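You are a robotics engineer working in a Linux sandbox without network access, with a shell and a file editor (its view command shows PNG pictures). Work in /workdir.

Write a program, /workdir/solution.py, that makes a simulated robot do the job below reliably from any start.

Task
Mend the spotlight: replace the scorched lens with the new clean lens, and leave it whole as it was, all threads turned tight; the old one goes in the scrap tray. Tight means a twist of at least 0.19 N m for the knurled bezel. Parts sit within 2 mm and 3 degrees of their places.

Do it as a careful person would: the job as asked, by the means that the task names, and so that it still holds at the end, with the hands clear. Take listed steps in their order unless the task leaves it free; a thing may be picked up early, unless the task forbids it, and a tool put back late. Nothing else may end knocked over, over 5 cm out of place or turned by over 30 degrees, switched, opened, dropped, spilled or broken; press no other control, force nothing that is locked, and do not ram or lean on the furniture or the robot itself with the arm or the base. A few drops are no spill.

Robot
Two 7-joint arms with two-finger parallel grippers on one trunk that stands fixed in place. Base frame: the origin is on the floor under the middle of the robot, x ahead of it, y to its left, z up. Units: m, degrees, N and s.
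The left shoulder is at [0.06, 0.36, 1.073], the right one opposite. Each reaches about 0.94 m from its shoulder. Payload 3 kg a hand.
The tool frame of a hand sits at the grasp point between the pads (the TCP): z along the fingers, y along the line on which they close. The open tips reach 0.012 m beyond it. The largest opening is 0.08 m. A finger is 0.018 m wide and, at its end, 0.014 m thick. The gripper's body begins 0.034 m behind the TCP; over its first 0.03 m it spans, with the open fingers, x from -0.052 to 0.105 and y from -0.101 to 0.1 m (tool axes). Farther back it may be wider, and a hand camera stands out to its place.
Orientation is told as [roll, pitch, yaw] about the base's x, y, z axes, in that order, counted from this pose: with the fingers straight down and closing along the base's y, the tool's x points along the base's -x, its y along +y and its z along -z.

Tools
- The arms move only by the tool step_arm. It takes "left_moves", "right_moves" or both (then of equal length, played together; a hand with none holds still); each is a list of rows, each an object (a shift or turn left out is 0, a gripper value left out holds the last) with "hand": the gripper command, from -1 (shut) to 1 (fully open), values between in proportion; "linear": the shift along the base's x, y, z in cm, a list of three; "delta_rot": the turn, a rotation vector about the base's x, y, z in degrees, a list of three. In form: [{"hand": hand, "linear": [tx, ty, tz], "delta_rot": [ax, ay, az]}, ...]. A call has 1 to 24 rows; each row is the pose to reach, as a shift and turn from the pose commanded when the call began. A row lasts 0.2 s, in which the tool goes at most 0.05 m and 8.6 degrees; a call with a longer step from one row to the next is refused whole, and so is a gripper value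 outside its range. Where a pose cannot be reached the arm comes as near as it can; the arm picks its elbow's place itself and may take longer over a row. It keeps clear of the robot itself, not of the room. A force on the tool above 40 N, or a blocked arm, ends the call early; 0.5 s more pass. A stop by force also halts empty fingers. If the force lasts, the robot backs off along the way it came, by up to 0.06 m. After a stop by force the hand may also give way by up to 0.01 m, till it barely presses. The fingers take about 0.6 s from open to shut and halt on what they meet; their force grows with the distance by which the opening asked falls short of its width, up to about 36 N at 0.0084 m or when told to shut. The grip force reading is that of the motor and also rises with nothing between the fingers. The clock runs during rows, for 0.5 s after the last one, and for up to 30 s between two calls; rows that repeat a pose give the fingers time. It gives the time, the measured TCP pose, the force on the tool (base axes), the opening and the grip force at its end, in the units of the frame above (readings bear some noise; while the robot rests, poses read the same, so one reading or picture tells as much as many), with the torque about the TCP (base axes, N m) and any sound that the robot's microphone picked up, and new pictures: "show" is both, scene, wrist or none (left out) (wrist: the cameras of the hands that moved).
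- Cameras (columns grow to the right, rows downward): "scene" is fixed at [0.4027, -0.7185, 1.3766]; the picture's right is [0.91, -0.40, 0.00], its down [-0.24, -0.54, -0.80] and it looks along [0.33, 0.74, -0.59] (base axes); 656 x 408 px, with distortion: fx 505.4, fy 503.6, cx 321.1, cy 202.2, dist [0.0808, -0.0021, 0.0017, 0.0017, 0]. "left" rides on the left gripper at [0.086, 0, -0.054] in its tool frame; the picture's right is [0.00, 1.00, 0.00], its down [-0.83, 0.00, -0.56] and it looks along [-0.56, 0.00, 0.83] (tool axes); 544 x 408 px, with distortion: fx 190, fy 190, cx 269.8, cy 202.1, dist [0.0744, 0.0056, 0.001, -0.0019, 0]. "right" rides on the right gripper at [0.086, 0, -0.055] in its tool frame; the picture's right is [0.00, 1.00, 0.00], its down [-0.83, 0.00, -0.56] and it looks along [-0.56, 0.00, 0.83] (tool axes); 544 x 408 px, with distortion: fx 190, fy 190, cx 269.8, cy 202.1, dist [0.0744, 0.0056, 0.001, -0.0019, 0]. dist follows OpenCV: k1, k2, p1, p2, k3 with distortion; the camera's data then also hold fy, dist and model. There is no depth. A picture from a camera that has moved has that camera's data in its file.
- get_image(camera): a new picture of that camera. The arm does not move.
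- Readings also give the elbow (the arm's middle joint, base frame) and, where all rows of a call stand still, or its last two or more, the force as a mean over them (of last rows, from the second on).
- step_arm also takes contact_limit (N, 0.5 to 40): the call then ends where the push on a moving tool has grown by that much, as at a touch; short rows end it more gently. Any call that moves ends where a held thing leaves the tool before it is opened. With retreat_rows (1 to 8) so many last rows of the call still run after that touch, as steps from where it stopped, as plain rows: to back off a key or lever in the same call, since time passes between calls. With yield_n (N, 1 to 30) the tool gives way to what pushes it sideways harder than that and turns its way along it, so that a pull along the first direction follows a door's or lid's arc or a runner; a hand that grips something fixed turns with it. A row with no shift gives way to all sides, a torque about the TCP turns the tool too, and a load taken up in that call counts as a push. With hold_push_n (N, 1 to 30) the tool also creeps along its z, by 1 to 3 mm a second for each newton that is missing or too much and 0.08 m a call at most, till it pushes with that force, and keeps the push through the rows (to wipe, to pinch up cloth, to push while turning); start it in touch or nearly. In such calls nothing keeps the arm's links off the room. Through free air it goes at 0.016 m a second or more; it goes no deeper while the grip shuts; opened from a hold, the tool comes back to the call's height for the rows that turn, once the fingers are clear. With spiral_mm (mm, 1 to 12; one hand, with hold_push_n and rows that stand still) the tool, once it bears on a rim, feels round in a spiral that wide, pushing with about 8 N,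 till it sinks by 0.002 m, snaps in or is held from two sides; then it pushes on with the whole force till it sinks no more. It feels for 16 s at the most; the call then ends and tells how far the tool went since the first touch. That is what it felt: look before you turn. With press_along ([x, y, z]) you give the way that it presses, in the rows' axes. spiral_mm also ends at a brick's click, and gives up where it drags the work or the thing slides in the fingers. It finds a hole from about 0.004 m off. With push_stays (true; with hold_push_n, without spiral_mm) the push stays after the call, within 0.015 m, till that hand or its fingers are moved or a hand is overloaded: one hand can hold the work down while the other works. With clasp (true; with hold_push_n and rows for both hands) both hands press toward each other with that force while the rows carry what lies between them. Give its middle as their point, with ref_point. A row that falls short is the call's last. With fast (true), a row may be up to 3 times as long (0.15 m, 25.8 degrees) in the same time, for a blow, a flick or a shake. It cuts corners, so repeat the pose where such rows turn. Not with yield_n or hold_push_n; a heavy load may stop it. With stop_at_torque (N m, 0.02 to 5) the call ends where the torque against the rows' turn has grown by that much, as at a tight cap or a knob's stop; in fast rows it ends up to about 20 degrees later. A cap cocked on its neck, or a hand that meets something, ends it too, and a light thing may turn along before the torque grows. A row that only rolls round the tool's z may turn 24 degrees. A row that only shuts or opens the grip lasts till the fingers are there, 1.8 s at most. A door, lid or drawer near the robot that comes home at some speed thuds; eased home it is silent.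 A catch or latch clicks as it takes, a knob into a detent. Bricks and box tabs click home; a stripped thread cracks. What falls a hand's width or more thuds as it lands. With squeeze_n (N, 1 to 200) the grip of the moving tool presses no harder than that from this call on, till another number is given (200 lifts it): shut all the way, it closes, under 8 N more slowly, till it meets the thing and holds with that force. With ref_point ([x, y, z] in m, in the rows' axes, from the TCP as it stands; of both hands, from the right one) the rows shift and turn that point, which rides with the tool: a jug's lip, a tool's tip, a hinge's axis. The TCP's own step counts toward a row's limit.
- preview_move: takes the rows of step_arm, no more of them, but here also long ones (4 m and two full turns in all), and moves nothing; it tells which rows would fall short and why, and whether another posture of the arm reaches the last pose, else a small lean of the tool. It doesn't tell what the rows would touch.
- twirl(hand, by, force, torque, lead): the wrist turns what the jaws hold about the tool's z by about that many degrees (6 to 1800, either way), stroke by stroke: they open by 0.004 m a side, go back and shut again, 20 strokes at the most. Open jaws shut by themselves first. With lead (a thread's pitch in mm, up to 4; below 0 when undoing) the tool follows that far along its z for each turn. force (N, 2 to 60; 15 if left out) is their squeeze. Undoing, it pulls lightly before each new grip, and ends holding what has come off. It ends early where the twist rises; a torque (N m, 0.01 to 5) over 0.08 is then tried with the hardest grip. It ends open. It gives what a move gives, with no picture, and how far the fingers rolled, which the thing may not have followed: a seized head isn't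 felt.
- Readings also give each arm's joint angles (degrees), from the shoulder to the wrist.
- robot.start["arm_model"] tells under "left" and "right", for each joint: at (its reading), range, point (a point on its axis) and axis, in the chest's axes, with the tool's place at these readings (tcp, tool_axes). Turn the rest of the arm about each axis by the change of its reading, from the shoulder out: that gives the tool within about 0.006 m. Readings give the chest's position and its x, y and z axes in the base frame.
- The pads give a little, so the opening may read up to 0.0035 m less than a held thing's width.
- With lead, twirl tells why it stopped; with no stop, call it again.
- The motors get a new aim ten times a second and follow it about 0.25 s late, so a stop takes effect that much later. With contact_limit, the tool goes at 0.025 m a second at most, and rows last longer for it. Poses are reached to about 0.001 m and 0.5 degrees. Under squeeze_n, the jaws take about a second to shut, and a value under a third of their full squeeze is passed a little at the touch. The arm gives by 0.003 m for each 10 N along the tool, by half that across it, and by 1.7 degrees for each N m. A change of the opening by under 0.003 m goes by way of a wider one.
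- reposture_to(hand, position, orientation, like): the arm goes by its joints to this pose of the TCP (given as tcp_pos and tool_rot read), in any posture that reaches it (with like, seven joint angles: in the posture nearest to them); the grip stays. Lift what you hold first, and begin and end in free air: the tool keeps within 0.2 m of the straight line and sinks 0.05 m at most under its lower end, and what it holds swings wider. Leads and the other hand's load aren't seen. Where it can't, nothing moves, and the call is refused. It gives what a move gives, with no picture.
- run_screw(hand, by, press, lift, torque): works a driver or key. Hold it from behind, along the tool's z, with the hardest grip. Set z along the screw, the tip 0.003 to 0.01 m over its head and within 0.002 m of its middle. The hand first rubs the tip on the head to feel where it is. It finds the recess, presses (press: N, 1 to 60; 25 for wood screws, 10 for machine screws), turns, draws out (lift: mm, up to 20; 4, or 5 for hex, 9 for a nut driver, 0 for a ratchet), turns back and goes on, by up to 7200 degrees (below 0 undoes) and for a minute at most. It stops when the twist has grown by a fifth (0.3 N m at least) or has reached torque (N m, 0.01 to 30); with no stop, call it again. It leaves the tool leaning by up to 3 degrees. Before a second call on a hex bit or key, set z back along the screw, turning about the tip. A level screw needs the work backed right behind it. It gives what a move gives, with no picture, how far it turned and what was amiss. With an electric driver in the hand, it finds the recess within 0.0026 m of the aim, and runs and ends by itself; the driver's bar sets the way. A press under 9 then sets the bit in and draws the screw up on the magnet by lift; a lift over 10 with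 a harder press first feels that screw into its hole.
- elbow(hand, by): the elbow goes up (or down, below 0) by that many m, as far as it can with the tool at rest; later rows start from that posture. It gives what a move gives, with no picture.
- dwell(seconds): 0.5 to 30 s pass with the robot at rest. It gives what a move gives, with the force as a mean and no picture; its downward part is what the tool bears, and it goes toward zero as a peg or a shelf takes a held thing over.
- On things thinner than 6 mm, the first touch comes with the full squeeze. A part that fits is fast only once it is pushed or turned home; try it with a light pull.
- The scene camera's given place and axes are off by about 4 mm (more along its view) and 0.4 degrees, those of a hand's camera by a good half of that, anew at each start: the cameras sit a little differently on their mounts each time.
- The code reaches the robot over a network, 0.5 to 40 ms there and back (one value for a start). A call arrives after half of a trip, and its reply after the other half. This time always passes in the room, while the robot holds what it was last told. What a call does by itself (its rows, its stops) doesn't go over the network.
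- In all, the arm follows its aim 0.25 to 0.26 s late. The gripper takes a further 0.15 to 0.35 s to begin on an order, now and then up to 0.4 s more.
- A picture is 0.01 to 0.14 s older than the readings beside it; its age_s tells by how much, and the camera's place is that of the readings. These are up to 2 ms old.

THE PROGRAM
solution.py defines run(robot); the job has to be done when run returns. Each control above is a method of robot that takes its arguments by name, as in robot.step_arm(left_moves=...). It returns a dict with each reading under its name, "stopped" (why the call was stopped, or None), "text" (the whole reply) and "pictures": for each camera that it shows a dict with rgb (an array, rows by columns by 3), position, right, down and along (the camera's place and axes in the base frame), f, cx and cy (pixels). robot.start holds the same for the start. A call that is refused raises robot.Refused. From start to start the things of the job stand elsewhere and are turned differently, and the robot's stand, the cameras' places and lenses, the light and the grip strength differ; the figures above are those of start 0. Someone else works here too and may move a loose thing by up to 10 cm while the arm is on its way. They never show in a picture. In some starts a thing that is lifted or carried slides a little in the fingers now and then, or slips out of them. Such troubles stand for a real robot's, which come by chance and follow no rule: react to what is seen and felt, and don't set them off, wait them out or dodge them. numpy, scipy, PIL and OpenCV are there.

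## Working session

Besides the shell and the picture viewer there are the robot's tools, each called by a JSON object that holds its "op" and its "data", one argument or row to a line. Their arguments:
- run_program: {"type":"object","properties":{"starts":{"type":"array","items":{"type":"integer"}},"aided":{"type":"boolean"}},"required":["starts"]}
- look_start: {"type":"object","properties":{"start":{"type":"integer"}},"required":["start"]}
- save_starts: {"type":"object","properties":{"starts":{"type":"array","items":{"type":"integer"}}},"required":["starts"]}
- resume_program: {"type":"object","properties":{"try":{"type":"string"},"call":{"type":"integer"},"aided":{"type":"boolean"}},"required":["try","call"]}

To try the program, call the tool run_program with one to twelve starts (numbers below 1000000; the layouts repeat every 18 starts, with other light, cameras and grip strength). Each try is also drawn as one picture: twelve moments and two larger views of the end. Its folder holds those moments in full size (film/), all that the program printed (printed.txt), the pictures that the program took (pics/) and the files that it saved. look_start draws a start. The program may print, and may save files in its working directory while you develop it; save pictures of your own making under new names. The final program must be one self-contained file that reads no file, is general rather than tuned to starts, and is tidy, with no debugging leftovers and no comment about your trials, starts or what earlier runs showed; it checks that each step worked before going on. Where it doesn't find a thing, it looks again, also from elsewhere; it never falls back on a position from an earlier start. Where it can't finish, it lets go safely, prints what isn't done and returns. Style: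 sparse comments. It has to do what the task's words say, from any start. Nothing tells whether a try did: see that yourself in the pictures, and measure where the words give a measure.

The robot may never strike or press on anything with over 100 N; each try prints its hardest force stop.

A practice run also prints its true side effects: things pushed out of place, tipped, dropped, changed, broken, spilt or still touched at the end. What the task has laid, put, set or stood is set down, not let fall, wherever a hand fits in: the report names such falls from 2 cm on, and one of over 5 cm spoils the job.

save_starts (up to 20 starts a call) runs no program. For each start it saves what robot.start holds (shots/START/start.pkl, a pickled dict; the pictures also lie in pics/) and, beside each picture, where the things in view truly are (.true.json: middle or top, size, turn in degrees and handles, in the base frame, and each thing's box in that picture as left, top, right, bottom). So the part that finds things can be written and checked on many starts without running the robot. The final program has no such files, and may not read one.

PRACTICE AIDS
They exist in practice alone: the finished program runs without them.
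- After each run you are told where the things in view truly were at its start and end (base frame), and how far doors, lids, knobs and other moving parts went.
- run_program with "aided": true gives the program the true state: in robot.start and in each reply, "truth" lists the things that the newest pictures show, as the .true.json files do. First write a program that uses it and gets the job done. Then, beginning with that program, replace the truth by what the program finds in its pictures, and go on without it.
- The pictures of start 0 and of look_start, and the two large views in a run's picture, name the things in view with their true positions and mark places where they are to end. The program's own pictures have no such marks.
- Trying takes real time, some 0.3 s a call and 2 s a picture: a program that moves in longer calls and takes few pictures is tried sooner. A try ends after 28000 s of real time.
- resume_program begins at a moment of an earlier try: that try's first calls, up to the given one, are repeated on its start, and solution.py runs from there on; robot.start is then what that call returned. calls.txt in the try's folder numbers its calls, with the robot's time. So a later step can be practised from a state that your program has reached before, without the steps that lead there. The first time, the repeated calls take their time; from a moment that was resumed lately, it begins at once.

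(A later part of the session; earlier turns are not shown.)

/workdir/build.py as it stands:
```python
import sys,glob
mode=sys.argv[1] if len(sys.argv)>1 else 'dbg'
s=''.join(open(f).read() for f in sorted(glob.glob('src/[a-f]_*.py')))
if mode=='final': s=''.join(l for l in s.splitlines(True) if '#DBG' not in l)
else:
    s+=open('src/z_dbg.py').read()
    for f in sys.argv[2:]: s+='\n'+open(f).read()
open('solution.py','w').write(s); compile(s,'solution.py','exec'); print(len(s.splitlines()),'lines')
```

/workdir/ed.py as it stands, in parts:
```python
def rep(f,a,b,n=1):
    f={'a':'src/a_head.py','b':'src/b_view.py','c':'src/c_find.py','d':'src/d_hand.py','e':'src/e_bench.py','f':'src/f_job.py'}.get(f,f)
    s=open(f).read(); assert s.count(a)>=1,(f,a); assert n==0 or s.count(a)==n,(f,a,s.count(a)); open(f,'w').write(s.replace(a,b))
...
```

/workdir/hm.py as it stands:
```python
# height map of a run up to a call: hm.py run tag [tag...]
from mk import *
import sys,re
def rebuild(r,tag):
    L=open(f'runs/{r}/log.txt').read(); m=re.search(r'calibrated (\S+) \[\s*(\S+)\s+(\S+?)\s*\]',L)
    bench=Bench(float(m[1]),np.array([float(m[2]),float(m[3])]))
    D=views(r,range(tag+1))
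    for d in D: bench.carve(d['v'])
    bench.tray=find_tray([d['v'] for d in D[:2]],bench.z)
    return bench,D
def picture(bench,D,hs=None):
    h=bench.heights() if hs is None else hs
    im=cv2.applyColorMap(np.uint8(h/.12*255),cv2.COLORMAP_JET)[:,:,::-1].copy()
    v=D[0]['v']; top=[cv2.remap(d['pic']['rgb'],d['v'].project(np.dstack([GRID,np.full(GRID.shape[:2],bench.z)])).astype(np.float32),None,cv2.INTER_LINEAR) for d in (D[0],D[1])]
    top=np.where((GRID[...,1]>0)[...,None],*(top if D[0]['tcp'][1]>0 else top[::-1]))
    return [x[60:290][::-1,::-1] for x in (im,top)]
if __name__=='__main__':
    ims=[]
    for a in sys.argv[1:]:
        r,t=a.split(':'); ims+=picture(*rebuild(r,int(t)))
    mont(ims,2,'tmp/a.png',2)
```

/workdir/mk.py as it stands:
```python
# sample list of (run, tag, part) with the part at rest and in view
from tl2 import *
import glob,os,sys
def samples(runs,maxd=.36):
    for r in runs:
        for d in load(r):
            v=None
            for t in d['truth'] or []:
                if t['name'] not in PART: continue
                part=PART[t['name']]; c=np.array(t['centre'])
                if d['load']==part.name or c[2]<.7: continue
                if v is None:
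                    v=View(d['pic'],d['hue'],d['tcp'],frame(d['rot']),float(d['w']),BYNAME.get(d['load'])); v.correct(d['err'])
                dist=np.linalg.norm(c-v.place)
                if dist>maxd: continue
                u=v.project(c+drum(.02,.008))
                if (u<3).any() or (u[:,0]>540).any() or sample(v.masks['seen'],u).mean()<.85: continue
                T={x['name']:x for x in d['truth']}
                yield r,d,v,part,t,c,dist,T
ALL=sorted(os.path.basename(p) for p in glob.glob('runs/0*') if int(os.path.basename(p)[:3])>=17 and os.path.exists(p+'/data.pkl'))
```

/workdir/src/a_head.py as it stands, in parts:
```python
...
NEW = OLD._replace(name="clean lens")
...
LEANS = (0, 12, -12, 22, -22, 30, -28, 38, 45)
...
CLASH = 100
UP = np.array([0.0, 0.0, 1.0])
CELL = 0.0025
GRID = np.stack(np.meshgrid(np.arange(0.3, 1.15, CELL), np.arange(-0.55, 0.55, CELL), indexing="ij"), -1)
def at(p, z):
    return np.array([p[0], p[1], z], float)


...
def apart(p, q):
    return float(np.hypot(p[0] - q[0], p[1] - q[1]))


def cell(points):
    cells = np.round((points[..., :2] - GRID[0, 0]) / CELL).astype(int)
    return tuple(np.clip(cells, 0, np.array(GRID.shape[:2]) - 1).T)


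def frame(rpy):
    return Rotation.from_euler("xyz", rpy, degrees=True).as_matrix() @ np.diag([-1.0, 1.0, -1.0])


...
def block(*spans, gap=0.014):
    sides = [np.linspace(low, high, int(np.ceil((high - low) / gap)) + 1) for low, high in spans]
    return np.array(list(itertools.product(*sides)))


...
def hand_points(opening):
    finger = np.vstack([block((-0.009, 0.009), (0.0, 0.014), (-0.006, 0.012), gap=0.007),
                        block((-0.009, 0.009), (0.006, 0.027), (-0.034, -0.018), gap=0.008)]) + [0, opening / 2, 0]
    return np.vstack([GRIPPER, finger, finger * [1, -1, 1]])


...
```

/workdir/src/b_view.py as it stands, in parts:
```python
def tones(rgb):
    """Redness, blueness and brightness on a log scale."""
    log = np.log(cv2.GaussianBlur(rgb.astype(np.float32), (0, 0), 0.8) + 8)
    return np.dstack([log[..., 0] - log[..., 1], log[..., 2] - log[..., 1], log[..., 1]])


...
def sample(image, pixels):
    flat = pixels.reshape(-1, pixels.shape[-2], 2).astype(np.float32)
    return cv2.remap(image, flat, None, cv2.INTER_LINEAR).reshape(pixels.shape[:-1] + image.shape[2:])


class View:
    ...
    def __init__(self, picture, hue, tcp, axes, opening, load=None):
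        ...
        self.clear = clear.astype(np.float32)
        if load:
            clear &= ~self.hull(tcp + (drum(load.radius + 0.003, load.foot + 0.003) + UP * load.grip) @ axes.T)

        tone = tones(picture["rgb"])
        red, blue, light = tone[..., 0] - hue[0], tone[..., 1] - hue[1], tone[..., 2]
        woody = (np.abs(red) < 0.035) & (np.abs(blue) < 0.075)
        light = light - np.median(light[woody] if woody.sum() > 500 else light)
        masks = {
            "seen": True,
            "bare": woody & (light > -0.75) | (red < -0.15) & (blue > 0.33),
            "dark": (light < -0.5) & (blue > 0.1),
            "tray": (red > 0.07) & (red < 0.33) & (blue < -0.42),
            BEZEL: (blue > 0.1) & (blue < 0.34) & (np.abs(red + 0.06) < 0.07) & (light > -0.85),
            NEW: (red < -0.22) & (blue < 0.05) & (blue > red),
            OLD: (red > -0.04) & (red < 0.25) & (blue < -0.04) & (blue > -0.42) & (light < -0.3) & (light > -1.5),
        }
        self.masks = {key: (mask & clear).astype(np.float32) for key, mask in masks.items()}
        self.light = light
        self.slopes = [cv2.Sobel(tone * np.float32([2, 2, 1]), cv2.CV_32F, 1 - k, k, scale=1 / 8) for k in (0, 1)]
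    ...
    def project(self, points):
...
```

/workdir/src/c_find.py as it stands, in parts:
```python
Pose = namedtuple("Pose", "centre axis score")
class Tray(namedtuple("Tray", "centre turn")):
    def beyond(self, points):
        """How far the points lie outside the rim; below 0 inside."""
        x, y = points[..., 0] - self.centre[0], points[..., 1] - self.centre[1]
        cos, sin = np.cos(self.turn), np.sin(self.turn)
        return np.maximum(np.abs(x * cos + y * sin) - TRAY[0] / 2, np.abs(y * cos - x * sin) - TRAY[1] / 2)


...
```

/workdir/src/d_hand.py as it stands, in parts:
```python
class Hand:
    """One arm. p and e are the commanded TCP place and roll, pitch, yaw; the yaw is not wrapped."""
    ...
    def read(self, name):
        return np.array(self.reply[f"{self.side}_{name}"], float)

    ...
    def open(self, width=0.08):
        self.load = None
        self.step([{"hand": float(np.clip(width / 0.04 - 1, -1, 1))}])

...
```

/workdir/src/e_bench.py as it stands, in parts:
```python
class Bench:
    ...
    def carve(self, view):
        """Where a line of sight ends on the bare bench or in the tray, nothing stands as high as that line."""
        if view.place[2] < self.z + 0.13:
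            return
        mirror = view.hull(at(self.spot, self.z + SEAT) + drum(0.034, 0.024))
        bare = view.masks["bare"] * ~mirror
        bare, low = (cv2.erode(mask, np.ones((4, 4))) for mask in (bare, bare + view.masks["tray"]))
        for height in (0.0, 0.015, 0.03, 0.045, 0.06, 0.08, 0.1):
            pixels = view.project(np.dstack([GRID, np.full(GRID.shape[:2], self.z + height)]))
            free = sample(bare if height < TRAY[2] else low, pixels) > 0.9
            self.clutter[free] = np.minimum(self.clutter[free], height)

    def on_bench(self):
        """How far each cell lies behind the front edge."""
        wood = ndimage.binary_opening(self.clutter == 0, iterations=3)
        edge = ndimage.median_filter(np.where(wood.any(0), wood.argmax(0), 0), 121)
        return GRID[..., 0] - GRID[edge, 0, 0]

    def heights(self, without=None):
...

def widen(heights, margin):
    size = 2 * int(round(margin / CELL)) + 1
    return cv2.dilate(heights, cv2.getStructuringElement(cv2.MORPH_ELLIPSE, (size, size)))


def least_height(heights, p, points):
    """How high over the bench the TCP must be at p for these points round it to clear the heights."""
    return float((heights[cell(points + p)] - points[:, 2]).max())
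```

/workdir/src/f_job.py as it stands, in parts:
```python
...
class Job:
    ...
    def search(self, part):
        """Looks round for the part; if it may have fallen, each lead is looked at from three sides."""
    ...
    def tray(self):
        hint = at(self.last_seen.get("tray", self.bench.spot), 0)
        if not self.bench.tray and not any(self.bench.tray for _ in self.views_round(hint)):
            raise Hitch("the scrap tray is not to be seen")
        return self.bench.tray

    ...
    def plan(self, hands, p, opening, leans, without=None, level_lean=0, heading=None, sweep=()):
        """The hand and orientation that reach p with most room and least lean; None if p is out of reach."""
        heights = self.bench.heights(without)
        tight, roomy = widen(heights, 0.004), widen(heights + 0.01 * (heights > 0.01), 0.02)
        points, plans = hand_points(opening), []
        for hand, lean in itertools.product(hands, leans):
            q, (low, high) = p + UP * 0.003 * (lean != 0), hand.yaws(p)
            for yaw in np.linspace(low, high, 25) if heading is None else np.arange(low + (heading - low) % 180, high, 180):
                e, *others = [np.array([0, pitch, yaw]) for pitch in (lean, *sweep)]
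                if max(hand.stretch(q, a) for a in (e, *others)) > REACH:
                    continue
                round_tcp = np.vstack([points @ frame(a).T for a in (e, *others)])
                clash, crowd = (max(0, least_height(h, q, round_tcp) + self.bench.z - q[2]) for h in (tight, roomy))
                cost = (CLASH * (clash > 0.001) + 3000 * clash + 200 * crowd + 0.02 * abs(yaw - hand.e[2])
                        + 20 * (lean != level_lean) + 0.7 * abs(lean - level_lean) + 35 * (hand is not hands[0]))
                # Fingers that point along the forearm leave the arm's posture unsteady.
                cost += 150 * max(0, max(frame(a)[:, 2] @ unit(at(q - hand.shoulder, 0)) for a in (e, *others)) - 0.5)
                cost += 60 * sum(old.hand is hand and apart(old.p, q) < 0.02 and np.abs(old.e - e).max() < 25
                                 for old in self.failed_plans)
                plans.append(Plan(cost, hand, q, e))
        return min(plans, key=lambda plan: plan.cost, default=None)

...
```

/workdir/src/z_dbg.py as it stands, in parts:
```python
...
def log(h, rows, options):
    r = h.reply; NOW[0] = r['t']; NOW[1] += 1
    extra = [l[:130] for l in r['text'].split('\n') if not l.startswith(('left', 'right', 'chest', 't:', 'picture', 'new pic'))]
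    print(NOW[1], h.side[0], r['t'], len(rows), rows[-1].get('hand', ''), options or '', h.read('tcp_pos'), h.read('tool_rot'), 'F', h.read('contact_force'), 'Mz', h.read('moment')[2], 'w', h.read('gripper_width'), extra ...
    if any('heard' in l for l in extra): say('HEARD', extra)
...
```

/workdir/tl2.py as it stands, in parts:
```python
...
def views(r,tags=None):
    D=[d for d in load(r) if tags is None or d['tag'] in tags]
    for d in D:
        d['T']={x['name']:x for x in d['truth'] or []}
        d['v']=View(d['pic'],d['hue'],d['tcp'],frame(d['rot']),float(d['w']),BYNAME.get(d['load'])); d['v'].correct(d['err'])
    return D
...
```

View /workdir/tmp/a.png

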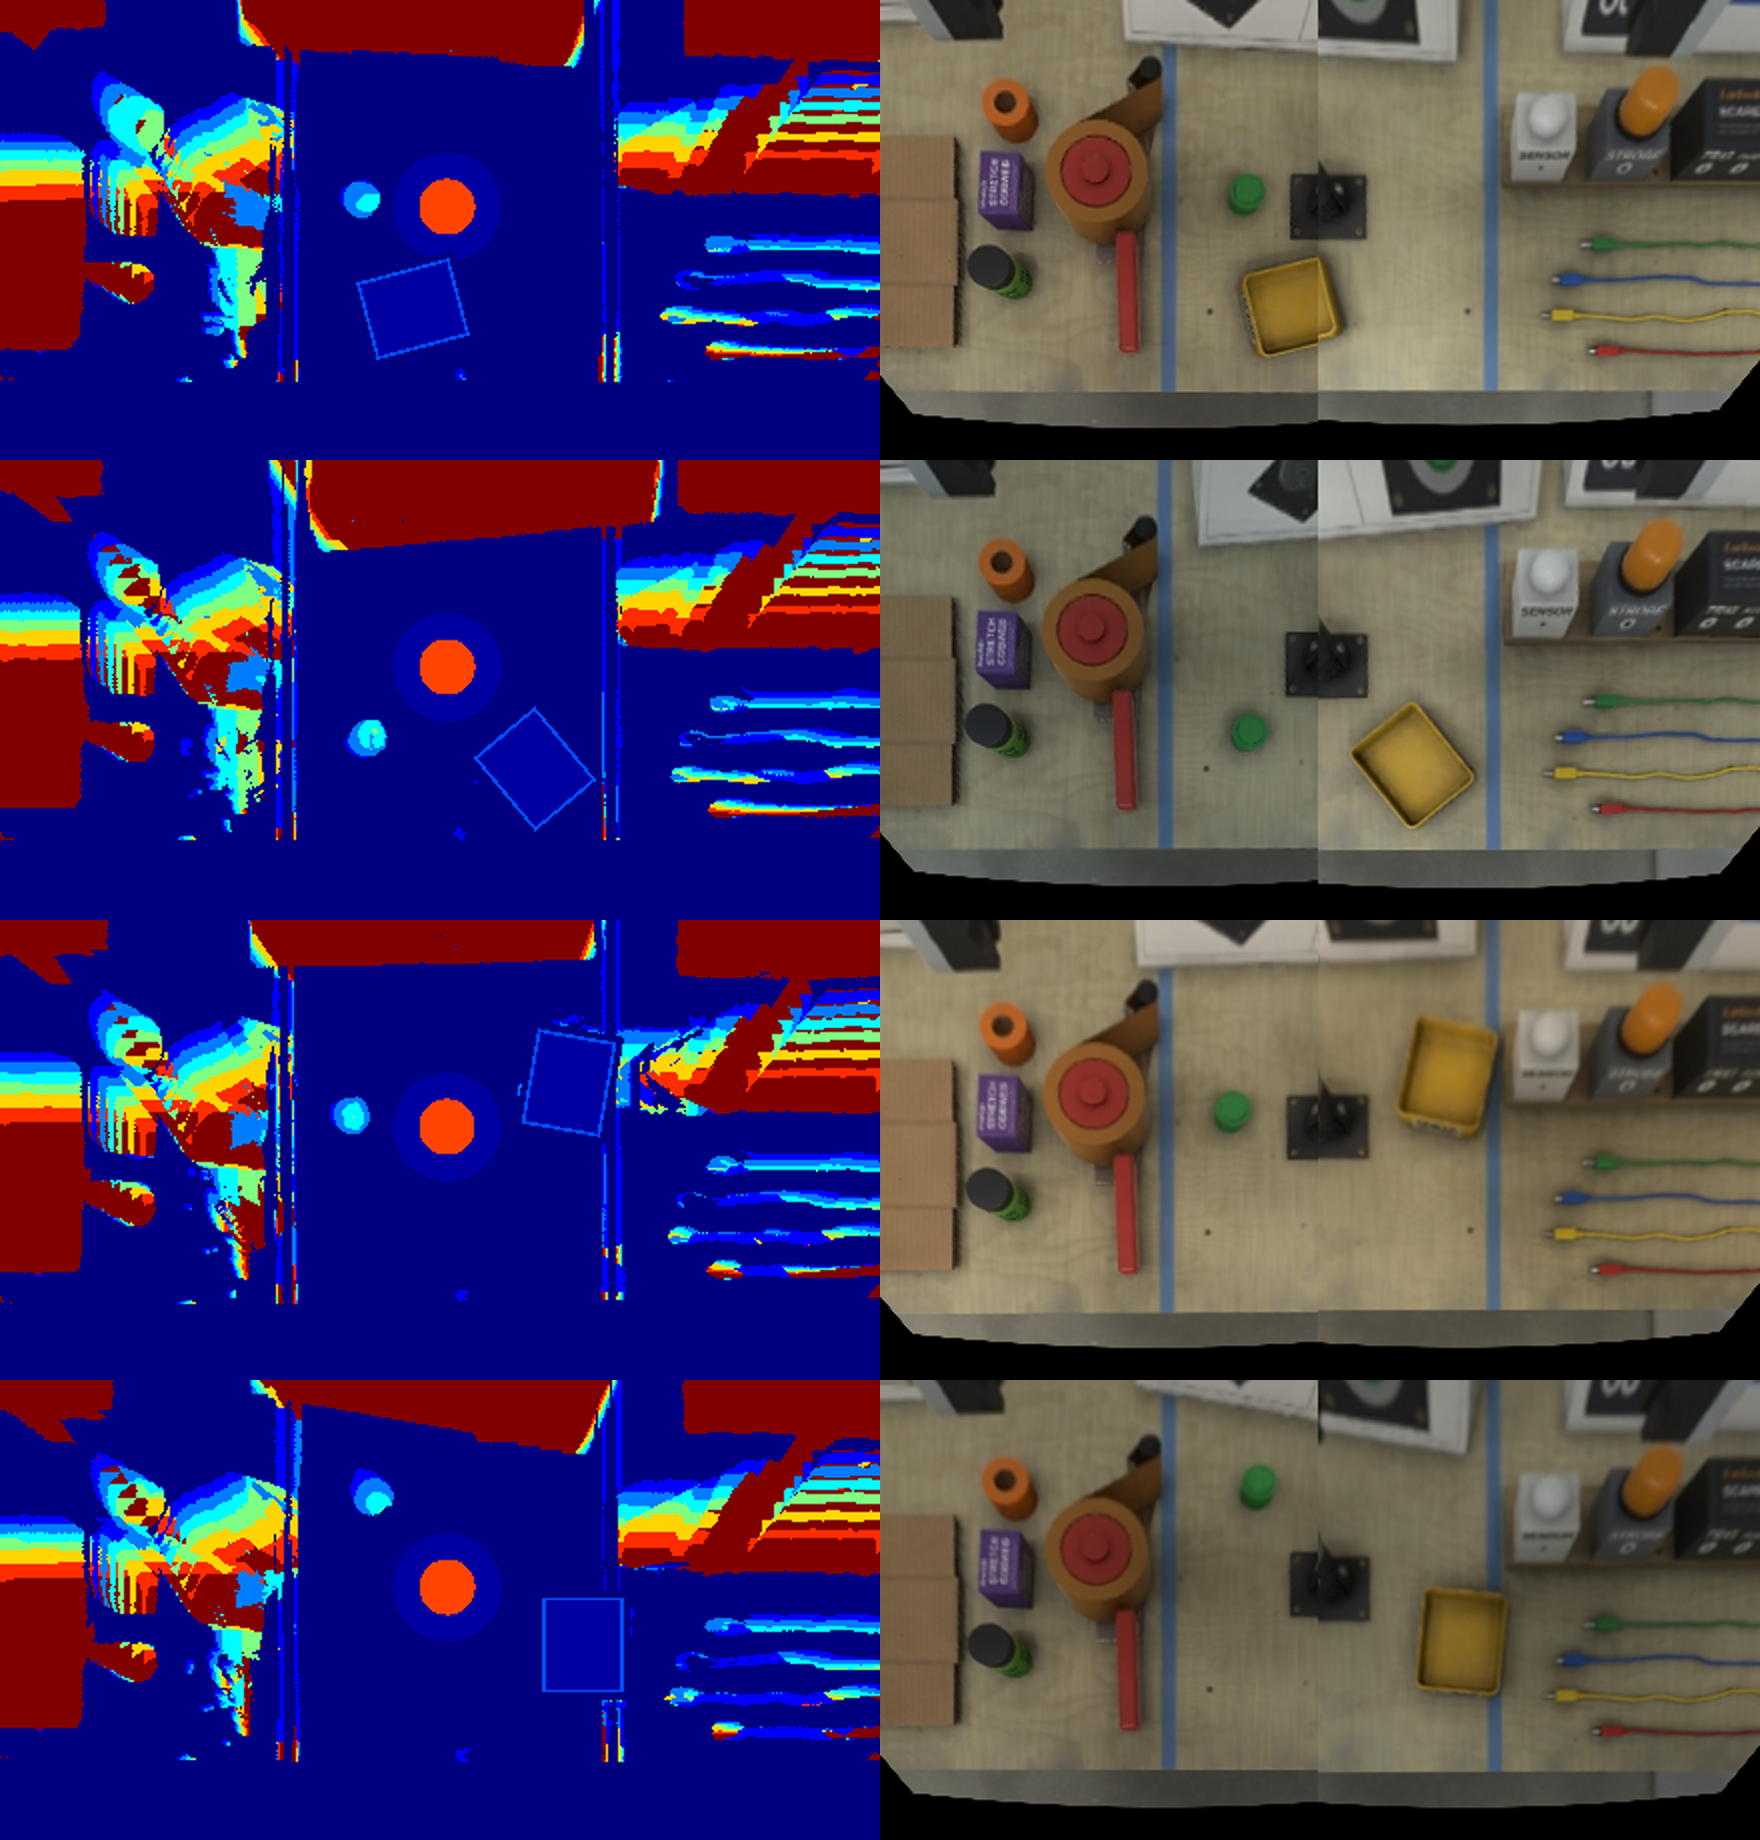

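```bash
cd /workdir && cat > t21.py <<'EOF'
# plans for a lens moved 6..10 cm from its first place: how deep is the predicted clash?
from hm import *
import types
exec(open('src/d_hand.py').read()); exec(open('src/f_job.py').read())
def fakejob(bench):
    j=Job.__new__(Job); j.bench=bench; j.failed_plans=[]; j.hands=[]
    for side in ('left','right'):
        h=Hand.__new__(Hand); h.side=side; h.sign=1 if side=='right' else -1; h.shoulder=np.array([.06,-.36*h.sign,1.073]); h.e=np.zeros(3); j.hands.append(h)
    j.hands.sort(key=lambda h:apart(h.shoulder,bench.spot)); return j
def shrink(h,m):
    s=2*int(round(m/CELL))+1; return cv2.erode(h,cv2.getStructuringElement(cv2.MORPH_ELLIPSE,(s,s)))
if __name__=='__main__':
  tot=np.zeros(7,int)
  for r in sys.argv[1:]:
    L=open(f'runs/{r}/log.txt').read()
    m=re.search(r'\[(\d+) \S+\]\s+plan clean lens.*?array\(\[\s*(\S+?)\s*,\s*(\S+?)\s*,',L); tag=int(m[1]); p0=np.array([float(m[2]),float(m[3])])
    bench,D=rebuild(r,tag); j=fakejob(bench)
    bench.parts[NEW]=Pose(at(p0,bench.z+NEW.foot),UP,1); H=bench.heights(NEW)
    for c in np.argwhere(np.linalg.norm(GRID-p0,axis=-1)<.035): bench.clutter[tuple(c)]=0
    room=ndimage.distance_transform_edt(ndimage.grey_opening(H,5)<.003)*CELL
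    out=[]
    for a in range(0,360,30):
        p=p0+.085*np.array([np.cos(np.radians(a)),np.sin(np.radians(a))])
        if room[cell(p)]<.035 or bench.tray.beyond(p)<.03 or bench.on_bench()[cell(p)]<.04: continue
        bench.parts[NEW]=Pose(at(p,bench.z+NEW.foot),UP,1)
        for opening in 2*NEW.radius+np.array([.022,.008]):
            plan=j.plan(j.hands,at(p,bench.z+NEW.foot+NEW.grip),opening,LEANS,without=NEW)
            if plan and plan.cost<CLASH: break
        if not plan: out.append(f'({p[0]:.2f},{p[1]:.2f}) none'); tot[6]+=1; continue
        h=bench.heights(NEW); pts=hand_points(opening)@frame(plan.e).T
        cl=[max(0,least_height(x,plan.p,pts)+bench.z-plan.p[2]) for x in (widen(h,.004),h,shrink(h,.0025),shrink(h,.005),shrink(h,.01))]
        k=sum(c>.001 for c in cl); tot[k]+=1
        if k: out.append(f'({p[0]:.2f},{p[1]:.2f}) {plan.hand.side[0]} {plan.e[1]:.0f} {[round(1000*c) for c in cl]}')
    print(r,bench.spot.round(2),'; '.join(out),flush=True)
  print(tot)
EOF
(python t21.py runs_none 2>/dev/null; true); ls runs | grep "^027" | xargs python t21.py > tmp/o1.txt & ls runs | grep "^028" | xargs python t21.py > tmp/o2.txt; wait; cat tmp/o1.txt tmp/o2.txt
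```

```text
027_start72 [ 0.76 -0.11] (0.87,-0.00) r 38 [32, 14, 0, 0, 0]; (0.74,0.07) r -12 [18, 5, 0, 0, 0]; (0.86,-0.04) r -28 [35, 24, 12, 12, 8]
027_start73 [ 0.82 -0.11] 
027_start74 [0.76 0.09] (0.65,-0.13) l 0 [7, 7, 7, 0, 0]; (0.70,-0.14) l -22 [7, 1, 0, 0, 0]; (0.74,-0.13) l -22 [7, 7, 0, 0, 0]
027_start75 [ 0.76 -0.01] (0.59,0.18) r 0 [66, 66, 66, 66, 26]
027_start76 [ 0.76 -0.01] (0.95,0.12) none; (0.83,0.15) l -12 [71, 70, 65, 65, 65]; (0.88,-0.00) none; (0.92,0.01) none
027_start77 [0.77 0.09] (0.90,-0.03) none; (0.89,0.01) none; (0.86,0.04) l -28 [47, 35, 35, 24, 24]
027_start78 [ 0.77 -0.01] 
027_start79 [0.77 0.09] 
027_start80 [ 0.77 -0.01] (0.71,0.17) r -22 [5, 2, 0, 0, 0]
[39  0  5  1  0  4  5]
028_start81 [ 0.76 -0.11] 
028_start82 [ 0.77 -0.01] (0.86,0.10) l 38 [28, 0, 0, 0, 0]; (0.81,0.17) l 0 [66, 66, 32, 32, 12]; (0.73,0.17) l 45 [18, 7, 0, 0, 0]
028_start83 [0.77 0.09] 
028_start84 [0.76 0.09] (0.89,0.22) l -28 [53, 53, 53, 0, 0]; (0.87,0.26) l -12 [63, 63, 62, 60, 60]
028_start85 [0.81 0.09] (0.83,0.27) l 22 [55, 42, 26, 11, 11]
028_start86 [ 0.76 -0.01] (0.72,0.16) r -28 [14, 0, 0, 0, 0]; (0.68,0.17) l 45 [22, 18, 0, 0, 0]; (0.64,0.16) l 45 [18, 9, 0, 0, 0]
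028_start87 [ 0.77 -0.01] (0.86,0.11) l -22 [57, 48, 45, 33, 20]; (0.85,0.07) l -22 [5, 0, 0, 0, 0]
028_start88 [0.77 0.04] (0.70,0.22) l 12 [48, 48, 33, 33, 0]; (0.62,0.22) l 0 [66, 66, 66, 66, 6]
028_start89 [ 0.82 -0.11] (0.72,0.08) r -22 [15, 15, 0, 0, 0]; (0.65,0.12) r -22 [7, 7, 0, 0, 0]
[34  3  5  1  1  5  0]
```

```bash
cd /workdir && cat > t22.py <<'EOF'
import glob,re,numpy as np,os
for f in sorted(glob.glob('runs/0*/log.txt')):
    r=f.split('/')[1]
    if int(r[:3]) in (20,21): continue
    L=open(f).read(); m=re.search(r'calibrated (\S+) \[\s*(\S+)\s+(\S+?)\s*\]',L)
    if not m: continue
    spot=np.array([float(m[2]),float(m[3])]); prev=None
    for l in L.splitlines():
        m=re.search(r"plan (bezel|clean lens|scorched lens|tray).*?\((\d+), '(\w+)', array\(\[\s*(\S+?)\s*,\s*(\S+?)\s*,",l)
        if m:
            cur=(m[1],np.array([float(m[4]),float(m[5])]),int(m[2]))
            if prev and prev[0]==cur[0] and np.linalg.norm(prev[1]-cur[1])>.02: print(r,cur[0],prev[1],'->',cur[1],'d %.3f'%np.linalg.norm(prev[1]-cur[1]),'rel',(cur[1]-spot).round(3),'cost',cur[2])
            prev=cur
        elif re.search('aside|HITCH|==|in hand',l): prev=None
EOF
python t22.py; grep -l "slip" runs/0*/log.txt | wc -l; grep -h "HITCH" runs/01[89]*/log.txt runs/02[78]*/log.txt | cut -c1-150
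```

```text
018_start27 bezel [ 0.6826 -0.0262] -> [0.6236 0.0162] d 0.073 rel [-0.141  0.126] cost 1
019_start38 bezel [0.6179 0.2056] -> [0.6943 0.2506] d 0.089 rel [-0.07  0.16] cost 48
019_start42 bezel [ 0.655  -0.1003] -> [ 0.5865 -0.0483] d 0.086 rel [-0.178 -0.038] cost 4
022_start63 bezel [ 0.6774 -0.0224] -> [0.6094 0.0149] d 0.078 rel [-0.156  0.125] cost 202
022_start64 bezel [ 0.5812 -0.0932] -> [ 0.6056 -0.1747] d 0.085 rel [-0.16  -0.164] cost 6
024_start67 bezel [0.6583 0.1462] -> [0.6574 0.2236] d 0.077 rel [-0.158  0.134] cost 87
026_start67 clean lens [0.6312 0.1139] -> [0.6535 0.1874] d 0.077 rel [-0.162  0.097] cost 0
026_start69 clean lens [0.7798 0.1119] -> [0.7265 0.1545] d 0.068 rel [-0.038  0.164] cost 149
027_start79 clean lens [0.6628 0.054 ] -> [0.6427 0.1291] d 0.078 rel [-0.123  0.039] cost 6
028_start82 clean lens [0.7719 0.0962] -> [0.7498 0.1752] d 0.082 rel [-0.015  0.185] cost 265
028_start86 clean lens [0.6776 0.0882] -> [0.629  0.1631] d 0.089 rel [-0.136  0.173] cost 204
028_start87 clean lens [0.7775 0.1082] -> [0.8247 0.0799] d 0.055 rel [0.06 0.09] cost 277
028_start88 bezel [0.7826 0.1594] -> [0.6869 0.1403] d 0.098 rel [-0.079  0.1  ] cost 0
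10
[101 152.0] HITCH fit_clean_lens Slipped(Part(name='clean lens', radius=0.0204, height=0.0146, inner=0.0153, rise=0.003, foot=0.0087, grip=0.011), arr
[114 176.9] HITCH fit_clean_lens Hitch('the clean lens has slid in the fingers')
[152 211.2] HITCH fit_bezel slip bezel [0.7741 0.1249 0.8416]
```

```bash
cd /workdir && cat ed.py && python - <<'EOF'
from ed import *
rep('e','''def widen(heights, margin):
    size = 2 * int(round(margin / CELL)) + 1
    return cv2.dilate(heights, cv2.getStructuringElement(cv2.MORPH_ELLIPSE, (size, size)))
''','''def widen(heights, margin):
    size = 2 * int(round(abs(margin) / CELL)) + 1
    return (cv2.dilate if margin > 0 else cv2.erode)(heights, cv2.getStructuringElement(cv2.MORPH_ELLIPSE, (size, size)))
''')
rep('f','''        tight, roomy = widen(heights, 0.004), widen(heights + 0.01 * (heights > 0.01), 0.02)
''','''        maps = [widen(heights + 0.01 * (heights > 0.01), 0.02)] + [widen(heights, m) for m in (0.005, 0, -0.005, -0.01)]
''')
rep('f','''                clash, crowd = (max(0, least_height(h, q, round_tcp) + self.bench.z - q[2]) for h in (tight, roomy))
                cost = (CLASH * (clash > 0.001) + 3000 * clash + 200 * crowd + 0.02 * abs(yaw - hand.e[2])
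''','''                crowd, *clash = (max(0, least_height(h, q, round_tcp) + self.bench.z - q[2]) for h in maps)
                cost = (CLASH * (clash[0] > 0.001) + 1500 * sum(clash) + 200 * crowd + 0.02 * abs(yaw - hand.e[2])
''')
rep('e','''        bare = view.masks["bare"] * ~mirror
''','''        bare = cv2.morphologyEx(view.masks["bare"] * ~mirror, cv2.MORPH_OPEN, np.ones((3, 3)))
        bare = cv2.morphologyEx(bare, cv2.MORPH_CLOSE, np.ones((4, 4)))
''')
EOF
python hm.py 028_start82:98 028_start86:97 028_start87:96 027_start75:92
```

```text
def rep(f,a,b,n=1):
    f={'a':'src/a_head.py','b':'src/b_view.py','c':'src/c_find.py','d':'src/d_hand.py','e':'src/e_bench.py','f':'src/f_job.py'}.get(f,f)
    s=open(f).read(); assert s.count(a)>=1,(f,a); assert n==0 or s.count(a)==n,(f,a,s.count(a)); open(f,'w').write(s.replace(a,b))
def between(f,a,b,new):
    f={'a':'src/a_head.py','b':'src/b_view.py','c':'src/c_find.py','d':'src/d_hand.py','e':'src/e_bench.py','f':'src/f_job.py'}.get(f,f)
    s=open(f).read(); i=s.index(a); j=s.index(b,i) if b else len(s); open(f,'w').write(s[:i]+new+s[j:])
```

View /workdir/tmp/a.png

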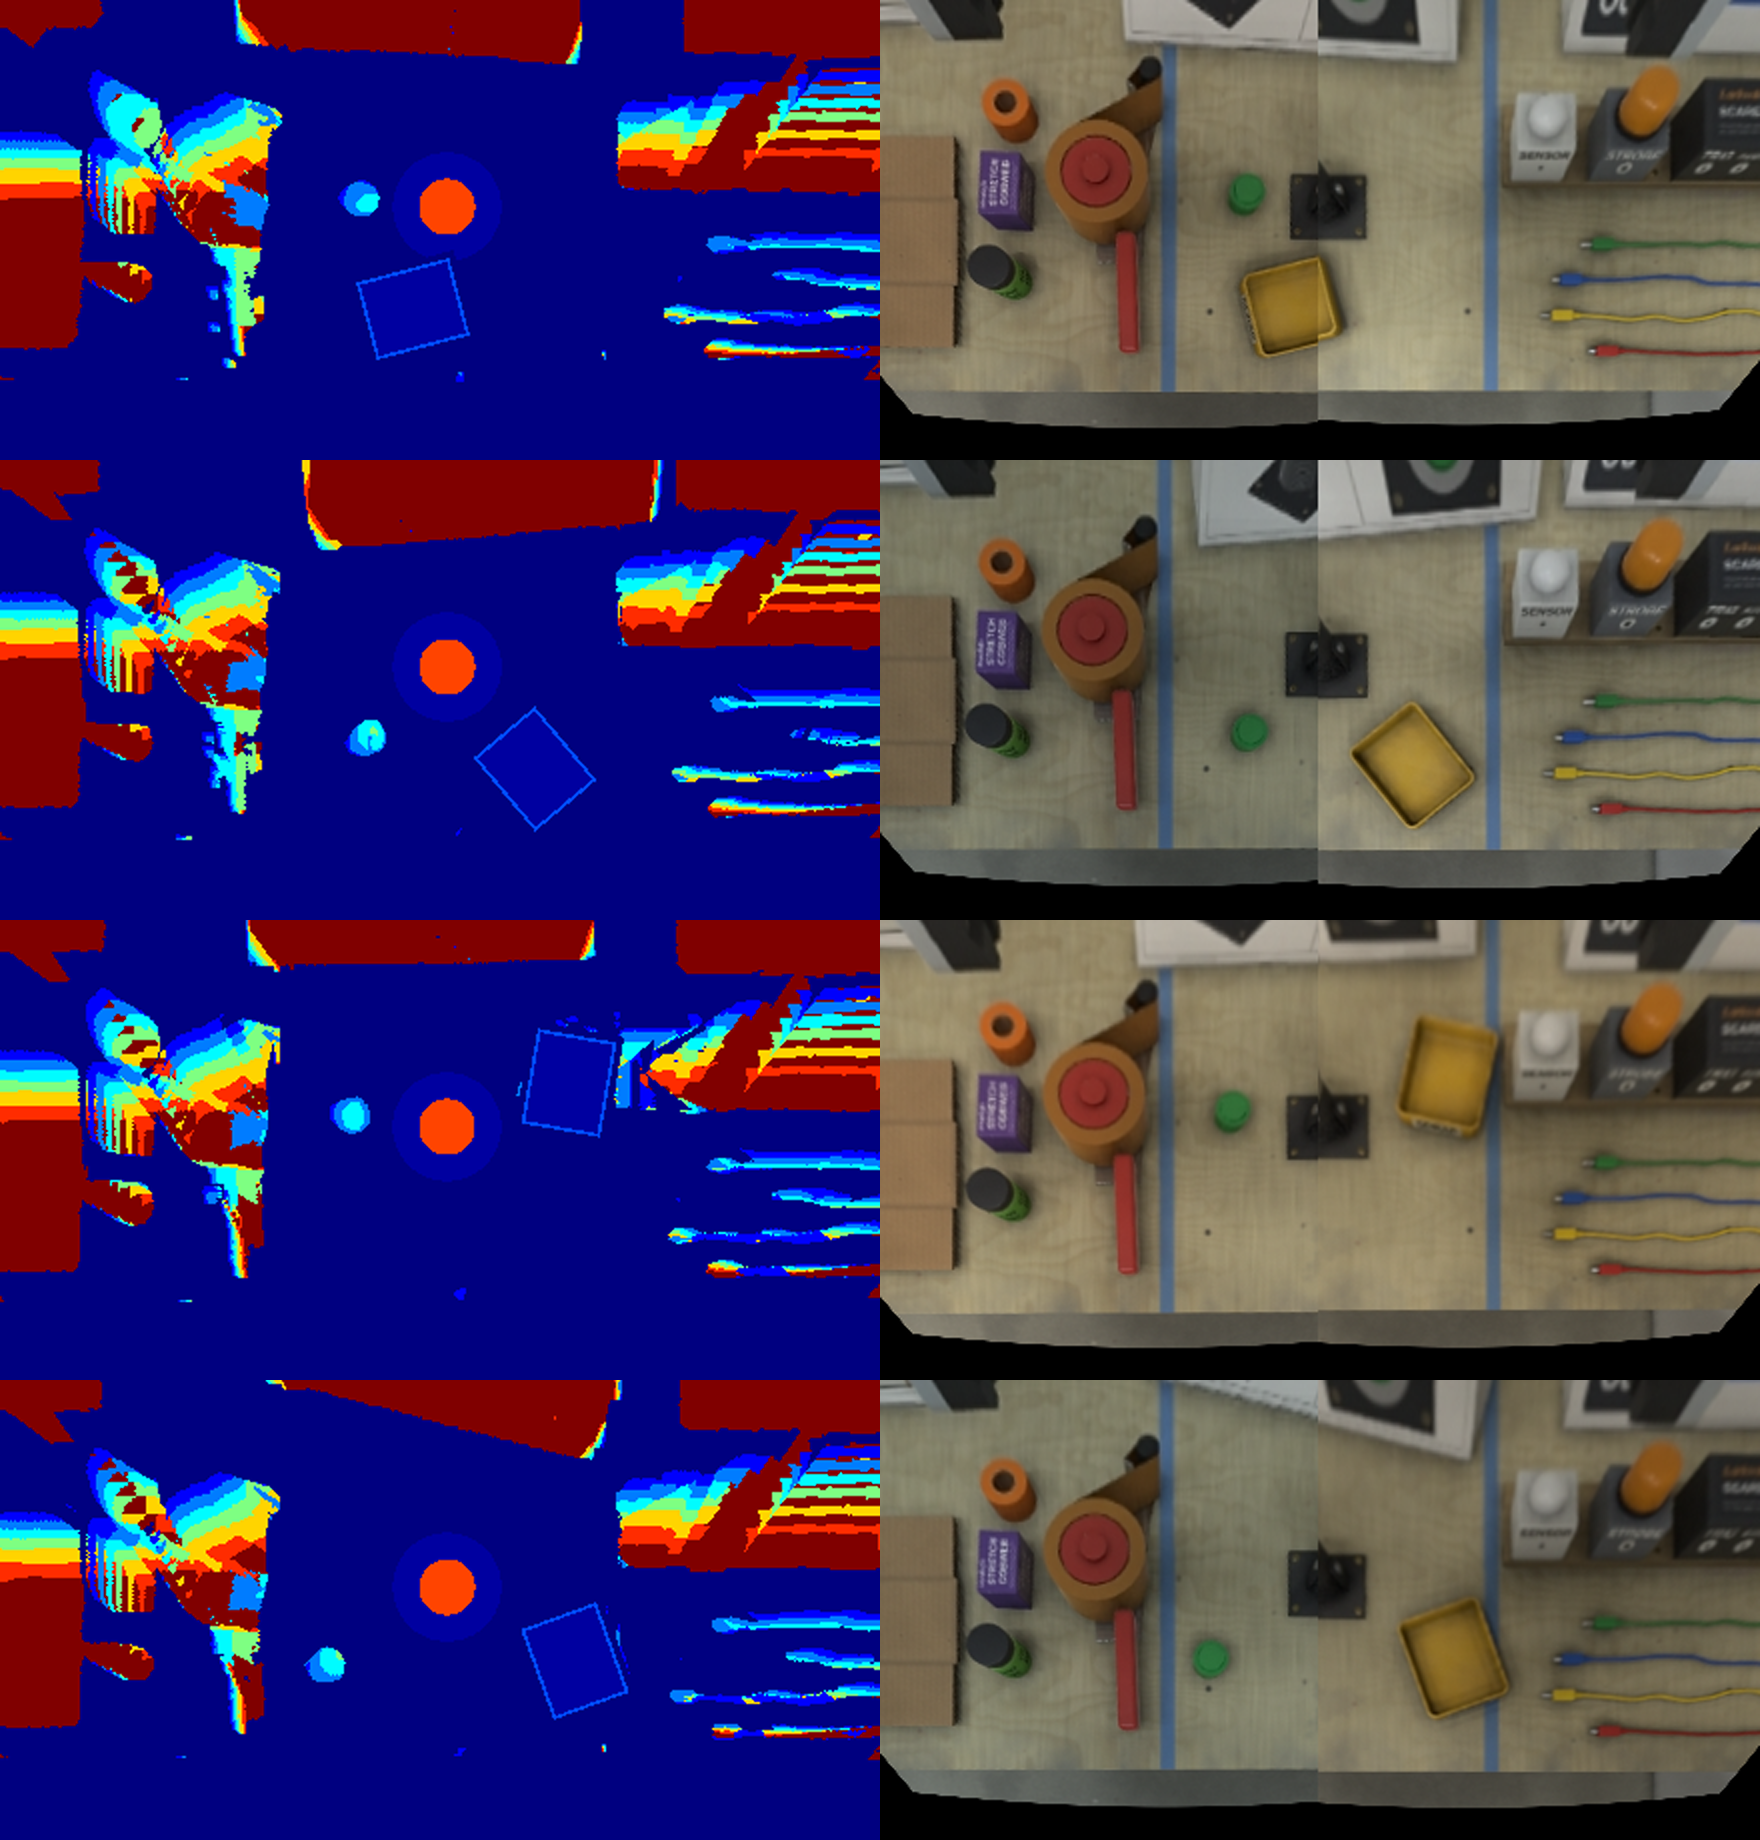

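```bash
cd /workdir && python - <<'EOF'
from ed import *
rep('e','''        bare = cv2.morphologyEx(view.masks["bare"] * ~mirror, cv2.MORPH_OPEN, np.ones((3, 3)))
        bare = cv2.morphologyEx(bare, cv2.MORPH_CLOSE, np.ones((4, 4)))
''','''        bare = view.masks["bare"] * ~mirror
        for tidy in (cv2.MORPH_OPEN, cv2.MORPH_CLOSE):
            bare = cv2.morphologyEx(bare, tidy, np.ones((3, 3)))
''')
EOF
python hm.py 028_start82:98 027_start75:92; ls runs | grep "^027" | xargs python t21.py > tmp/o1.txt & ls runs | grep "^028" | xargs python t21.py > tmp/o2.txt; wait; cat tmp/o1.txt tmp/o2.txt
```

```text
027_start72 [ 0.76 -0.11] (0.87,-0.00) r 38 [32, 0, 0, 0, 0]; (0.86,0.04) l 45 [78, 60, 32, 1, 0]; (0.86,-0.04) r 22 [40, 27, 14, 14, 1]
027_start73 [ 0.82 -0.11] 
027_start74 [0.76 0.09] 
027_start75 [ 0.76 -0.01] (0.74,0.18) l 38 [8, 0, 0, 0, 0]; (0.59,0.18) r -22 [77, 39, 2, 0, 0]
027_start76 [ 0.76 -0.01] (0.95,0.12) none; (0.92,0.15) l 38 [54, 49, 39, 29, 18]; (0.88,-0.00) none; (0.92,0.01) none
027_start77 [0.77 0.09] (0.90,-0.03) none; (0.89,0.01) none; (0.86,0.04) l -28 [47, 35, 35, 24, 24]; (0.89,-0.08) r 38 [49, 49, 39, 39, 29]
027_start78 [ 0.77 -0.01] 
027_start79 [0.77 0.09] 
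027_start80 [ 0.77 -0.01] 
[45  2  0  2  0  4  5]
028_start81 [ 0.76 -0.11] 
028_start82 [ 0.77 -0.01] 
028_start83 [0.77 0.09] 
028_start84 [0.76 0.09] (0.87,0.26) l -12 [71, 71, 68, 30, 10]
028_start85 [0.81 0.09] (0.83,0.27) l 38 [8, 3, 0, 0, 0]
028_start86 [ 0.76 -0.01] 
028_start87 [ 0.77 -0.01] (0.85,0.07) l -22 [5, 0, 0, 0, 0]
028_start88 [0.77 0.04] (0.62,0.22) l 45 [52, 37, 18, 0, 0]
028_start89 [ 0.82 -0.11] (0.65,0.12) r -12 [6, 5, 0, 0, 0]
[45  1  2  1  0  1  0]
```

View /workdir/tmp/a.png

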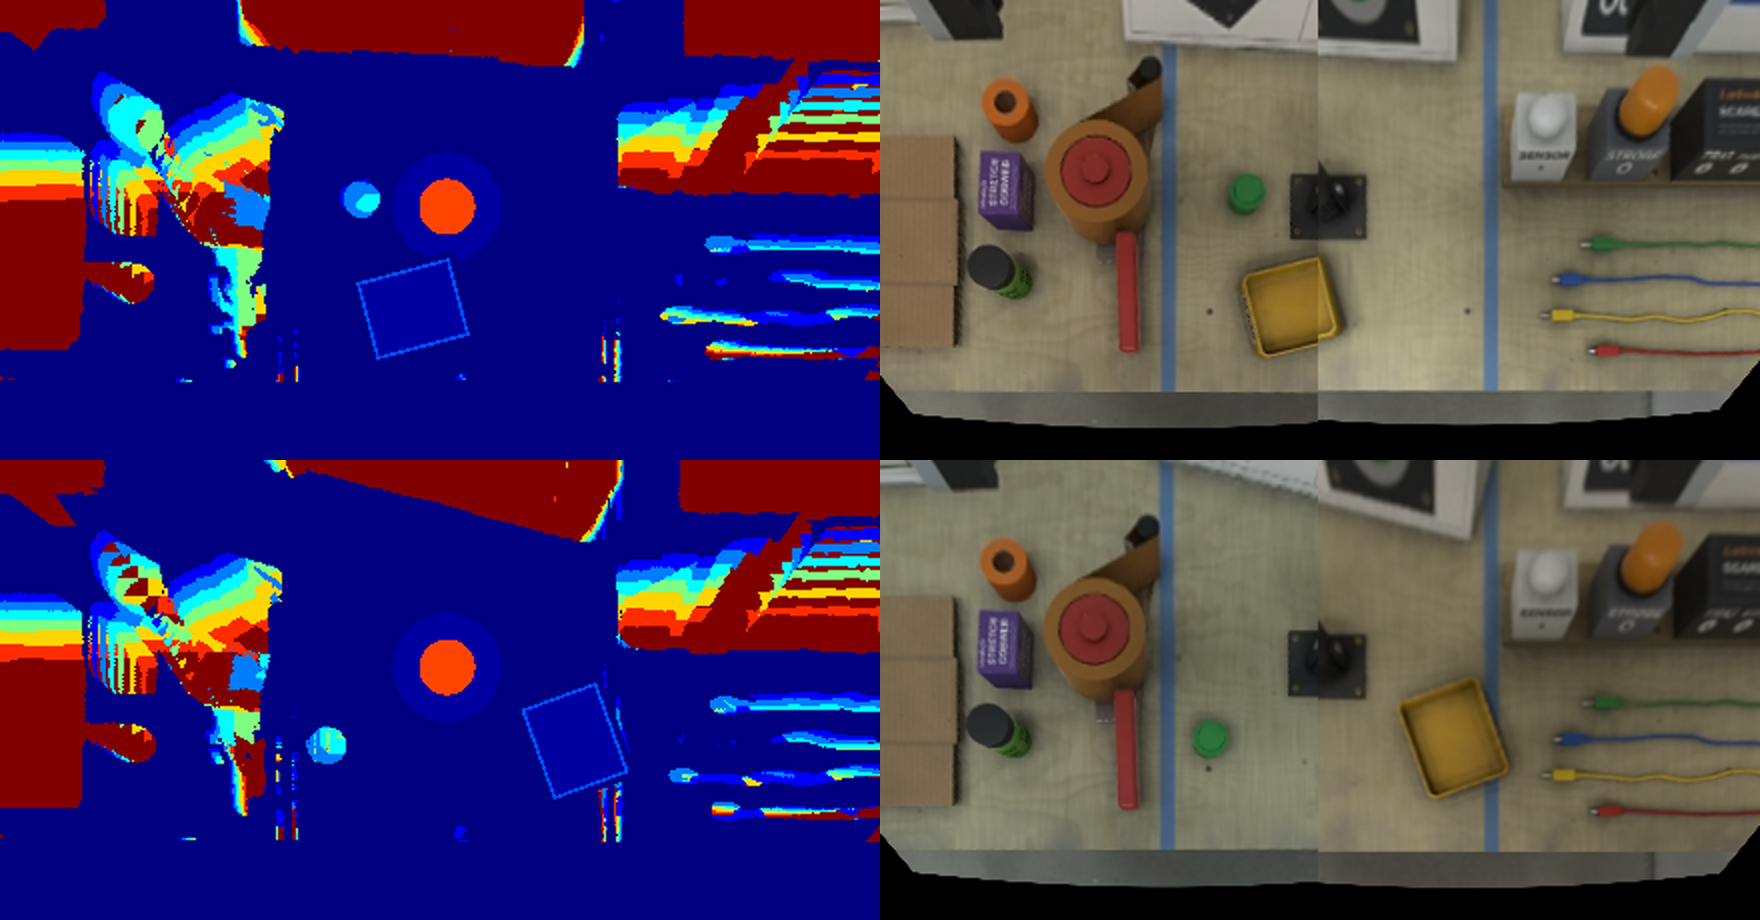

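```bash
cd /workdir && cat > t23.py <<'EOF'
from hm import *
for r in sorted(os.listdir('runs')):
    if r[:3] not in ('027','028'): continue
    m=re.search(r'calibrated (\S+) \[\s*(\S+)\s+(\S+?)\s*\]',open(f'runs/{r}/log.txt').read()); s=np.array([float(m[2]),float(m[3])])
    D=views(r,range(6)); out=[]
    for d in D[:2]:
        if d['cam']!='right': continue
        t=tones(d['pic']['rgb']); t[...,:2]-=d['hue']
        for name,pts in (('plug',block((-.096,-.088),(-.318,-.30),(.749,.749),gap=.002)),('tape',block((-.2,-.15),(-.22,-.18),(.74,.74),gap=.002))):
            c=sample(t,d['v'].project(pts+at(s,0))); c=c[c[:,1]>=np.percentile(c[:,1],80)]
            out.append(f"{name} {np.median(c,0).round(2)}")
    print(r,*out)
EOF
python t23.py
```

```text
027_start72 plug [-0.53  0.8   4.35] tape [-0.29  0.44  4.7 ]
027_start73 plug [-0.52  0.8   4.17] tape [-0.29  0.44  4.6 ]
027_start74 plug [-0.5   0.79  4.19] tape [-0.29  0.46  4.74]
027_start75 plug [-0.5   0.78  4.08] tape [-0.28  0.44  4.55]
027_start76 plug [-0.5   0.77  4.03] tape [-0.29  0.44  4.55]
027_start77 plug [-0.48  0.78  4.22] tape [-0.29  0.46  4.79]
027_start78 plug [-0.49  0.76  4.15] tape [-0.29  0.45  4.66]
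027_start79 plug [-0.51  0.78  4.3 ] tape [-0.29  0.45  4.84]
027_start80 plug [-0.5   0.78  4.14] tape [-0.29  0.44  4.64]
028_start81 plug [-0.52  0.79  4.53] tape [-0.29  0.44  4.89]
028_start82 plug [-0.5   0.78  4.32] tape [-0.29  0.44  4.83]
028_start83 plug [-0.51  0.79  4.32] tape [-0.29  0.45  4.87]
028_start84 plug [-0.49  0.78  4.35] tape [-0.28  0.44  4.87]
028_start85 plug [-0.49  0.77  4.24] tape [-0.29  0.45  4.75]
028_start86 plug [-0.51  0.78  4.27] tape [-0.29  0.44  4.74]
028_start87 plug [-0.49  0.78  4.19] tape [-0.29  0.45  4.7 ]
028_start88 plug [-0.5   0.78  4.18] tape [-0.29  0.45  4.77]
028_start89 plug [-0.52  0.78  4.3 ] tape [-0.29  0.44  4.69]
```

```bash
cd /workdir && python - <<'EOF'
from ed import *
rep('e','''        bare = view.masks["bare"] * ~mirror
        for tidy in (cv2.MORPH_OPEN, cv2.MORPH_CLOSE):
            bare = cv2.morphologyEx(bare, tidy, np.ones((3, 3)))
''','''        bare = cv2.morphologyEx(view.masks["bare"] * ~mirror, cv2.MORPH_OPEN, np.ones((3, 3)))
        bare = cv2.morphologyEx(bare, cv2.MORPH_CLOSE, np.ones((4, 4)))
''')
rep('b','''        masks = {
            "seen": True,
            "bare": woody & (light > -0.75) | (red < -0.15) & (blue > 0.33),
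''','''        tape = (red < -0.15) & (blue > 0.33) & (blue < 0.58)
        masks = {
            "seen": True,
            "bare": woody & (light > -0.75) | tape,
''')
EOF
grep -n '"seen"' src/*.py; python hm.py 028_start82:98 027_start75:92; python build.py dbg
```

```text
src/b_view.py:49:            "seen": True,
1207 lines
```

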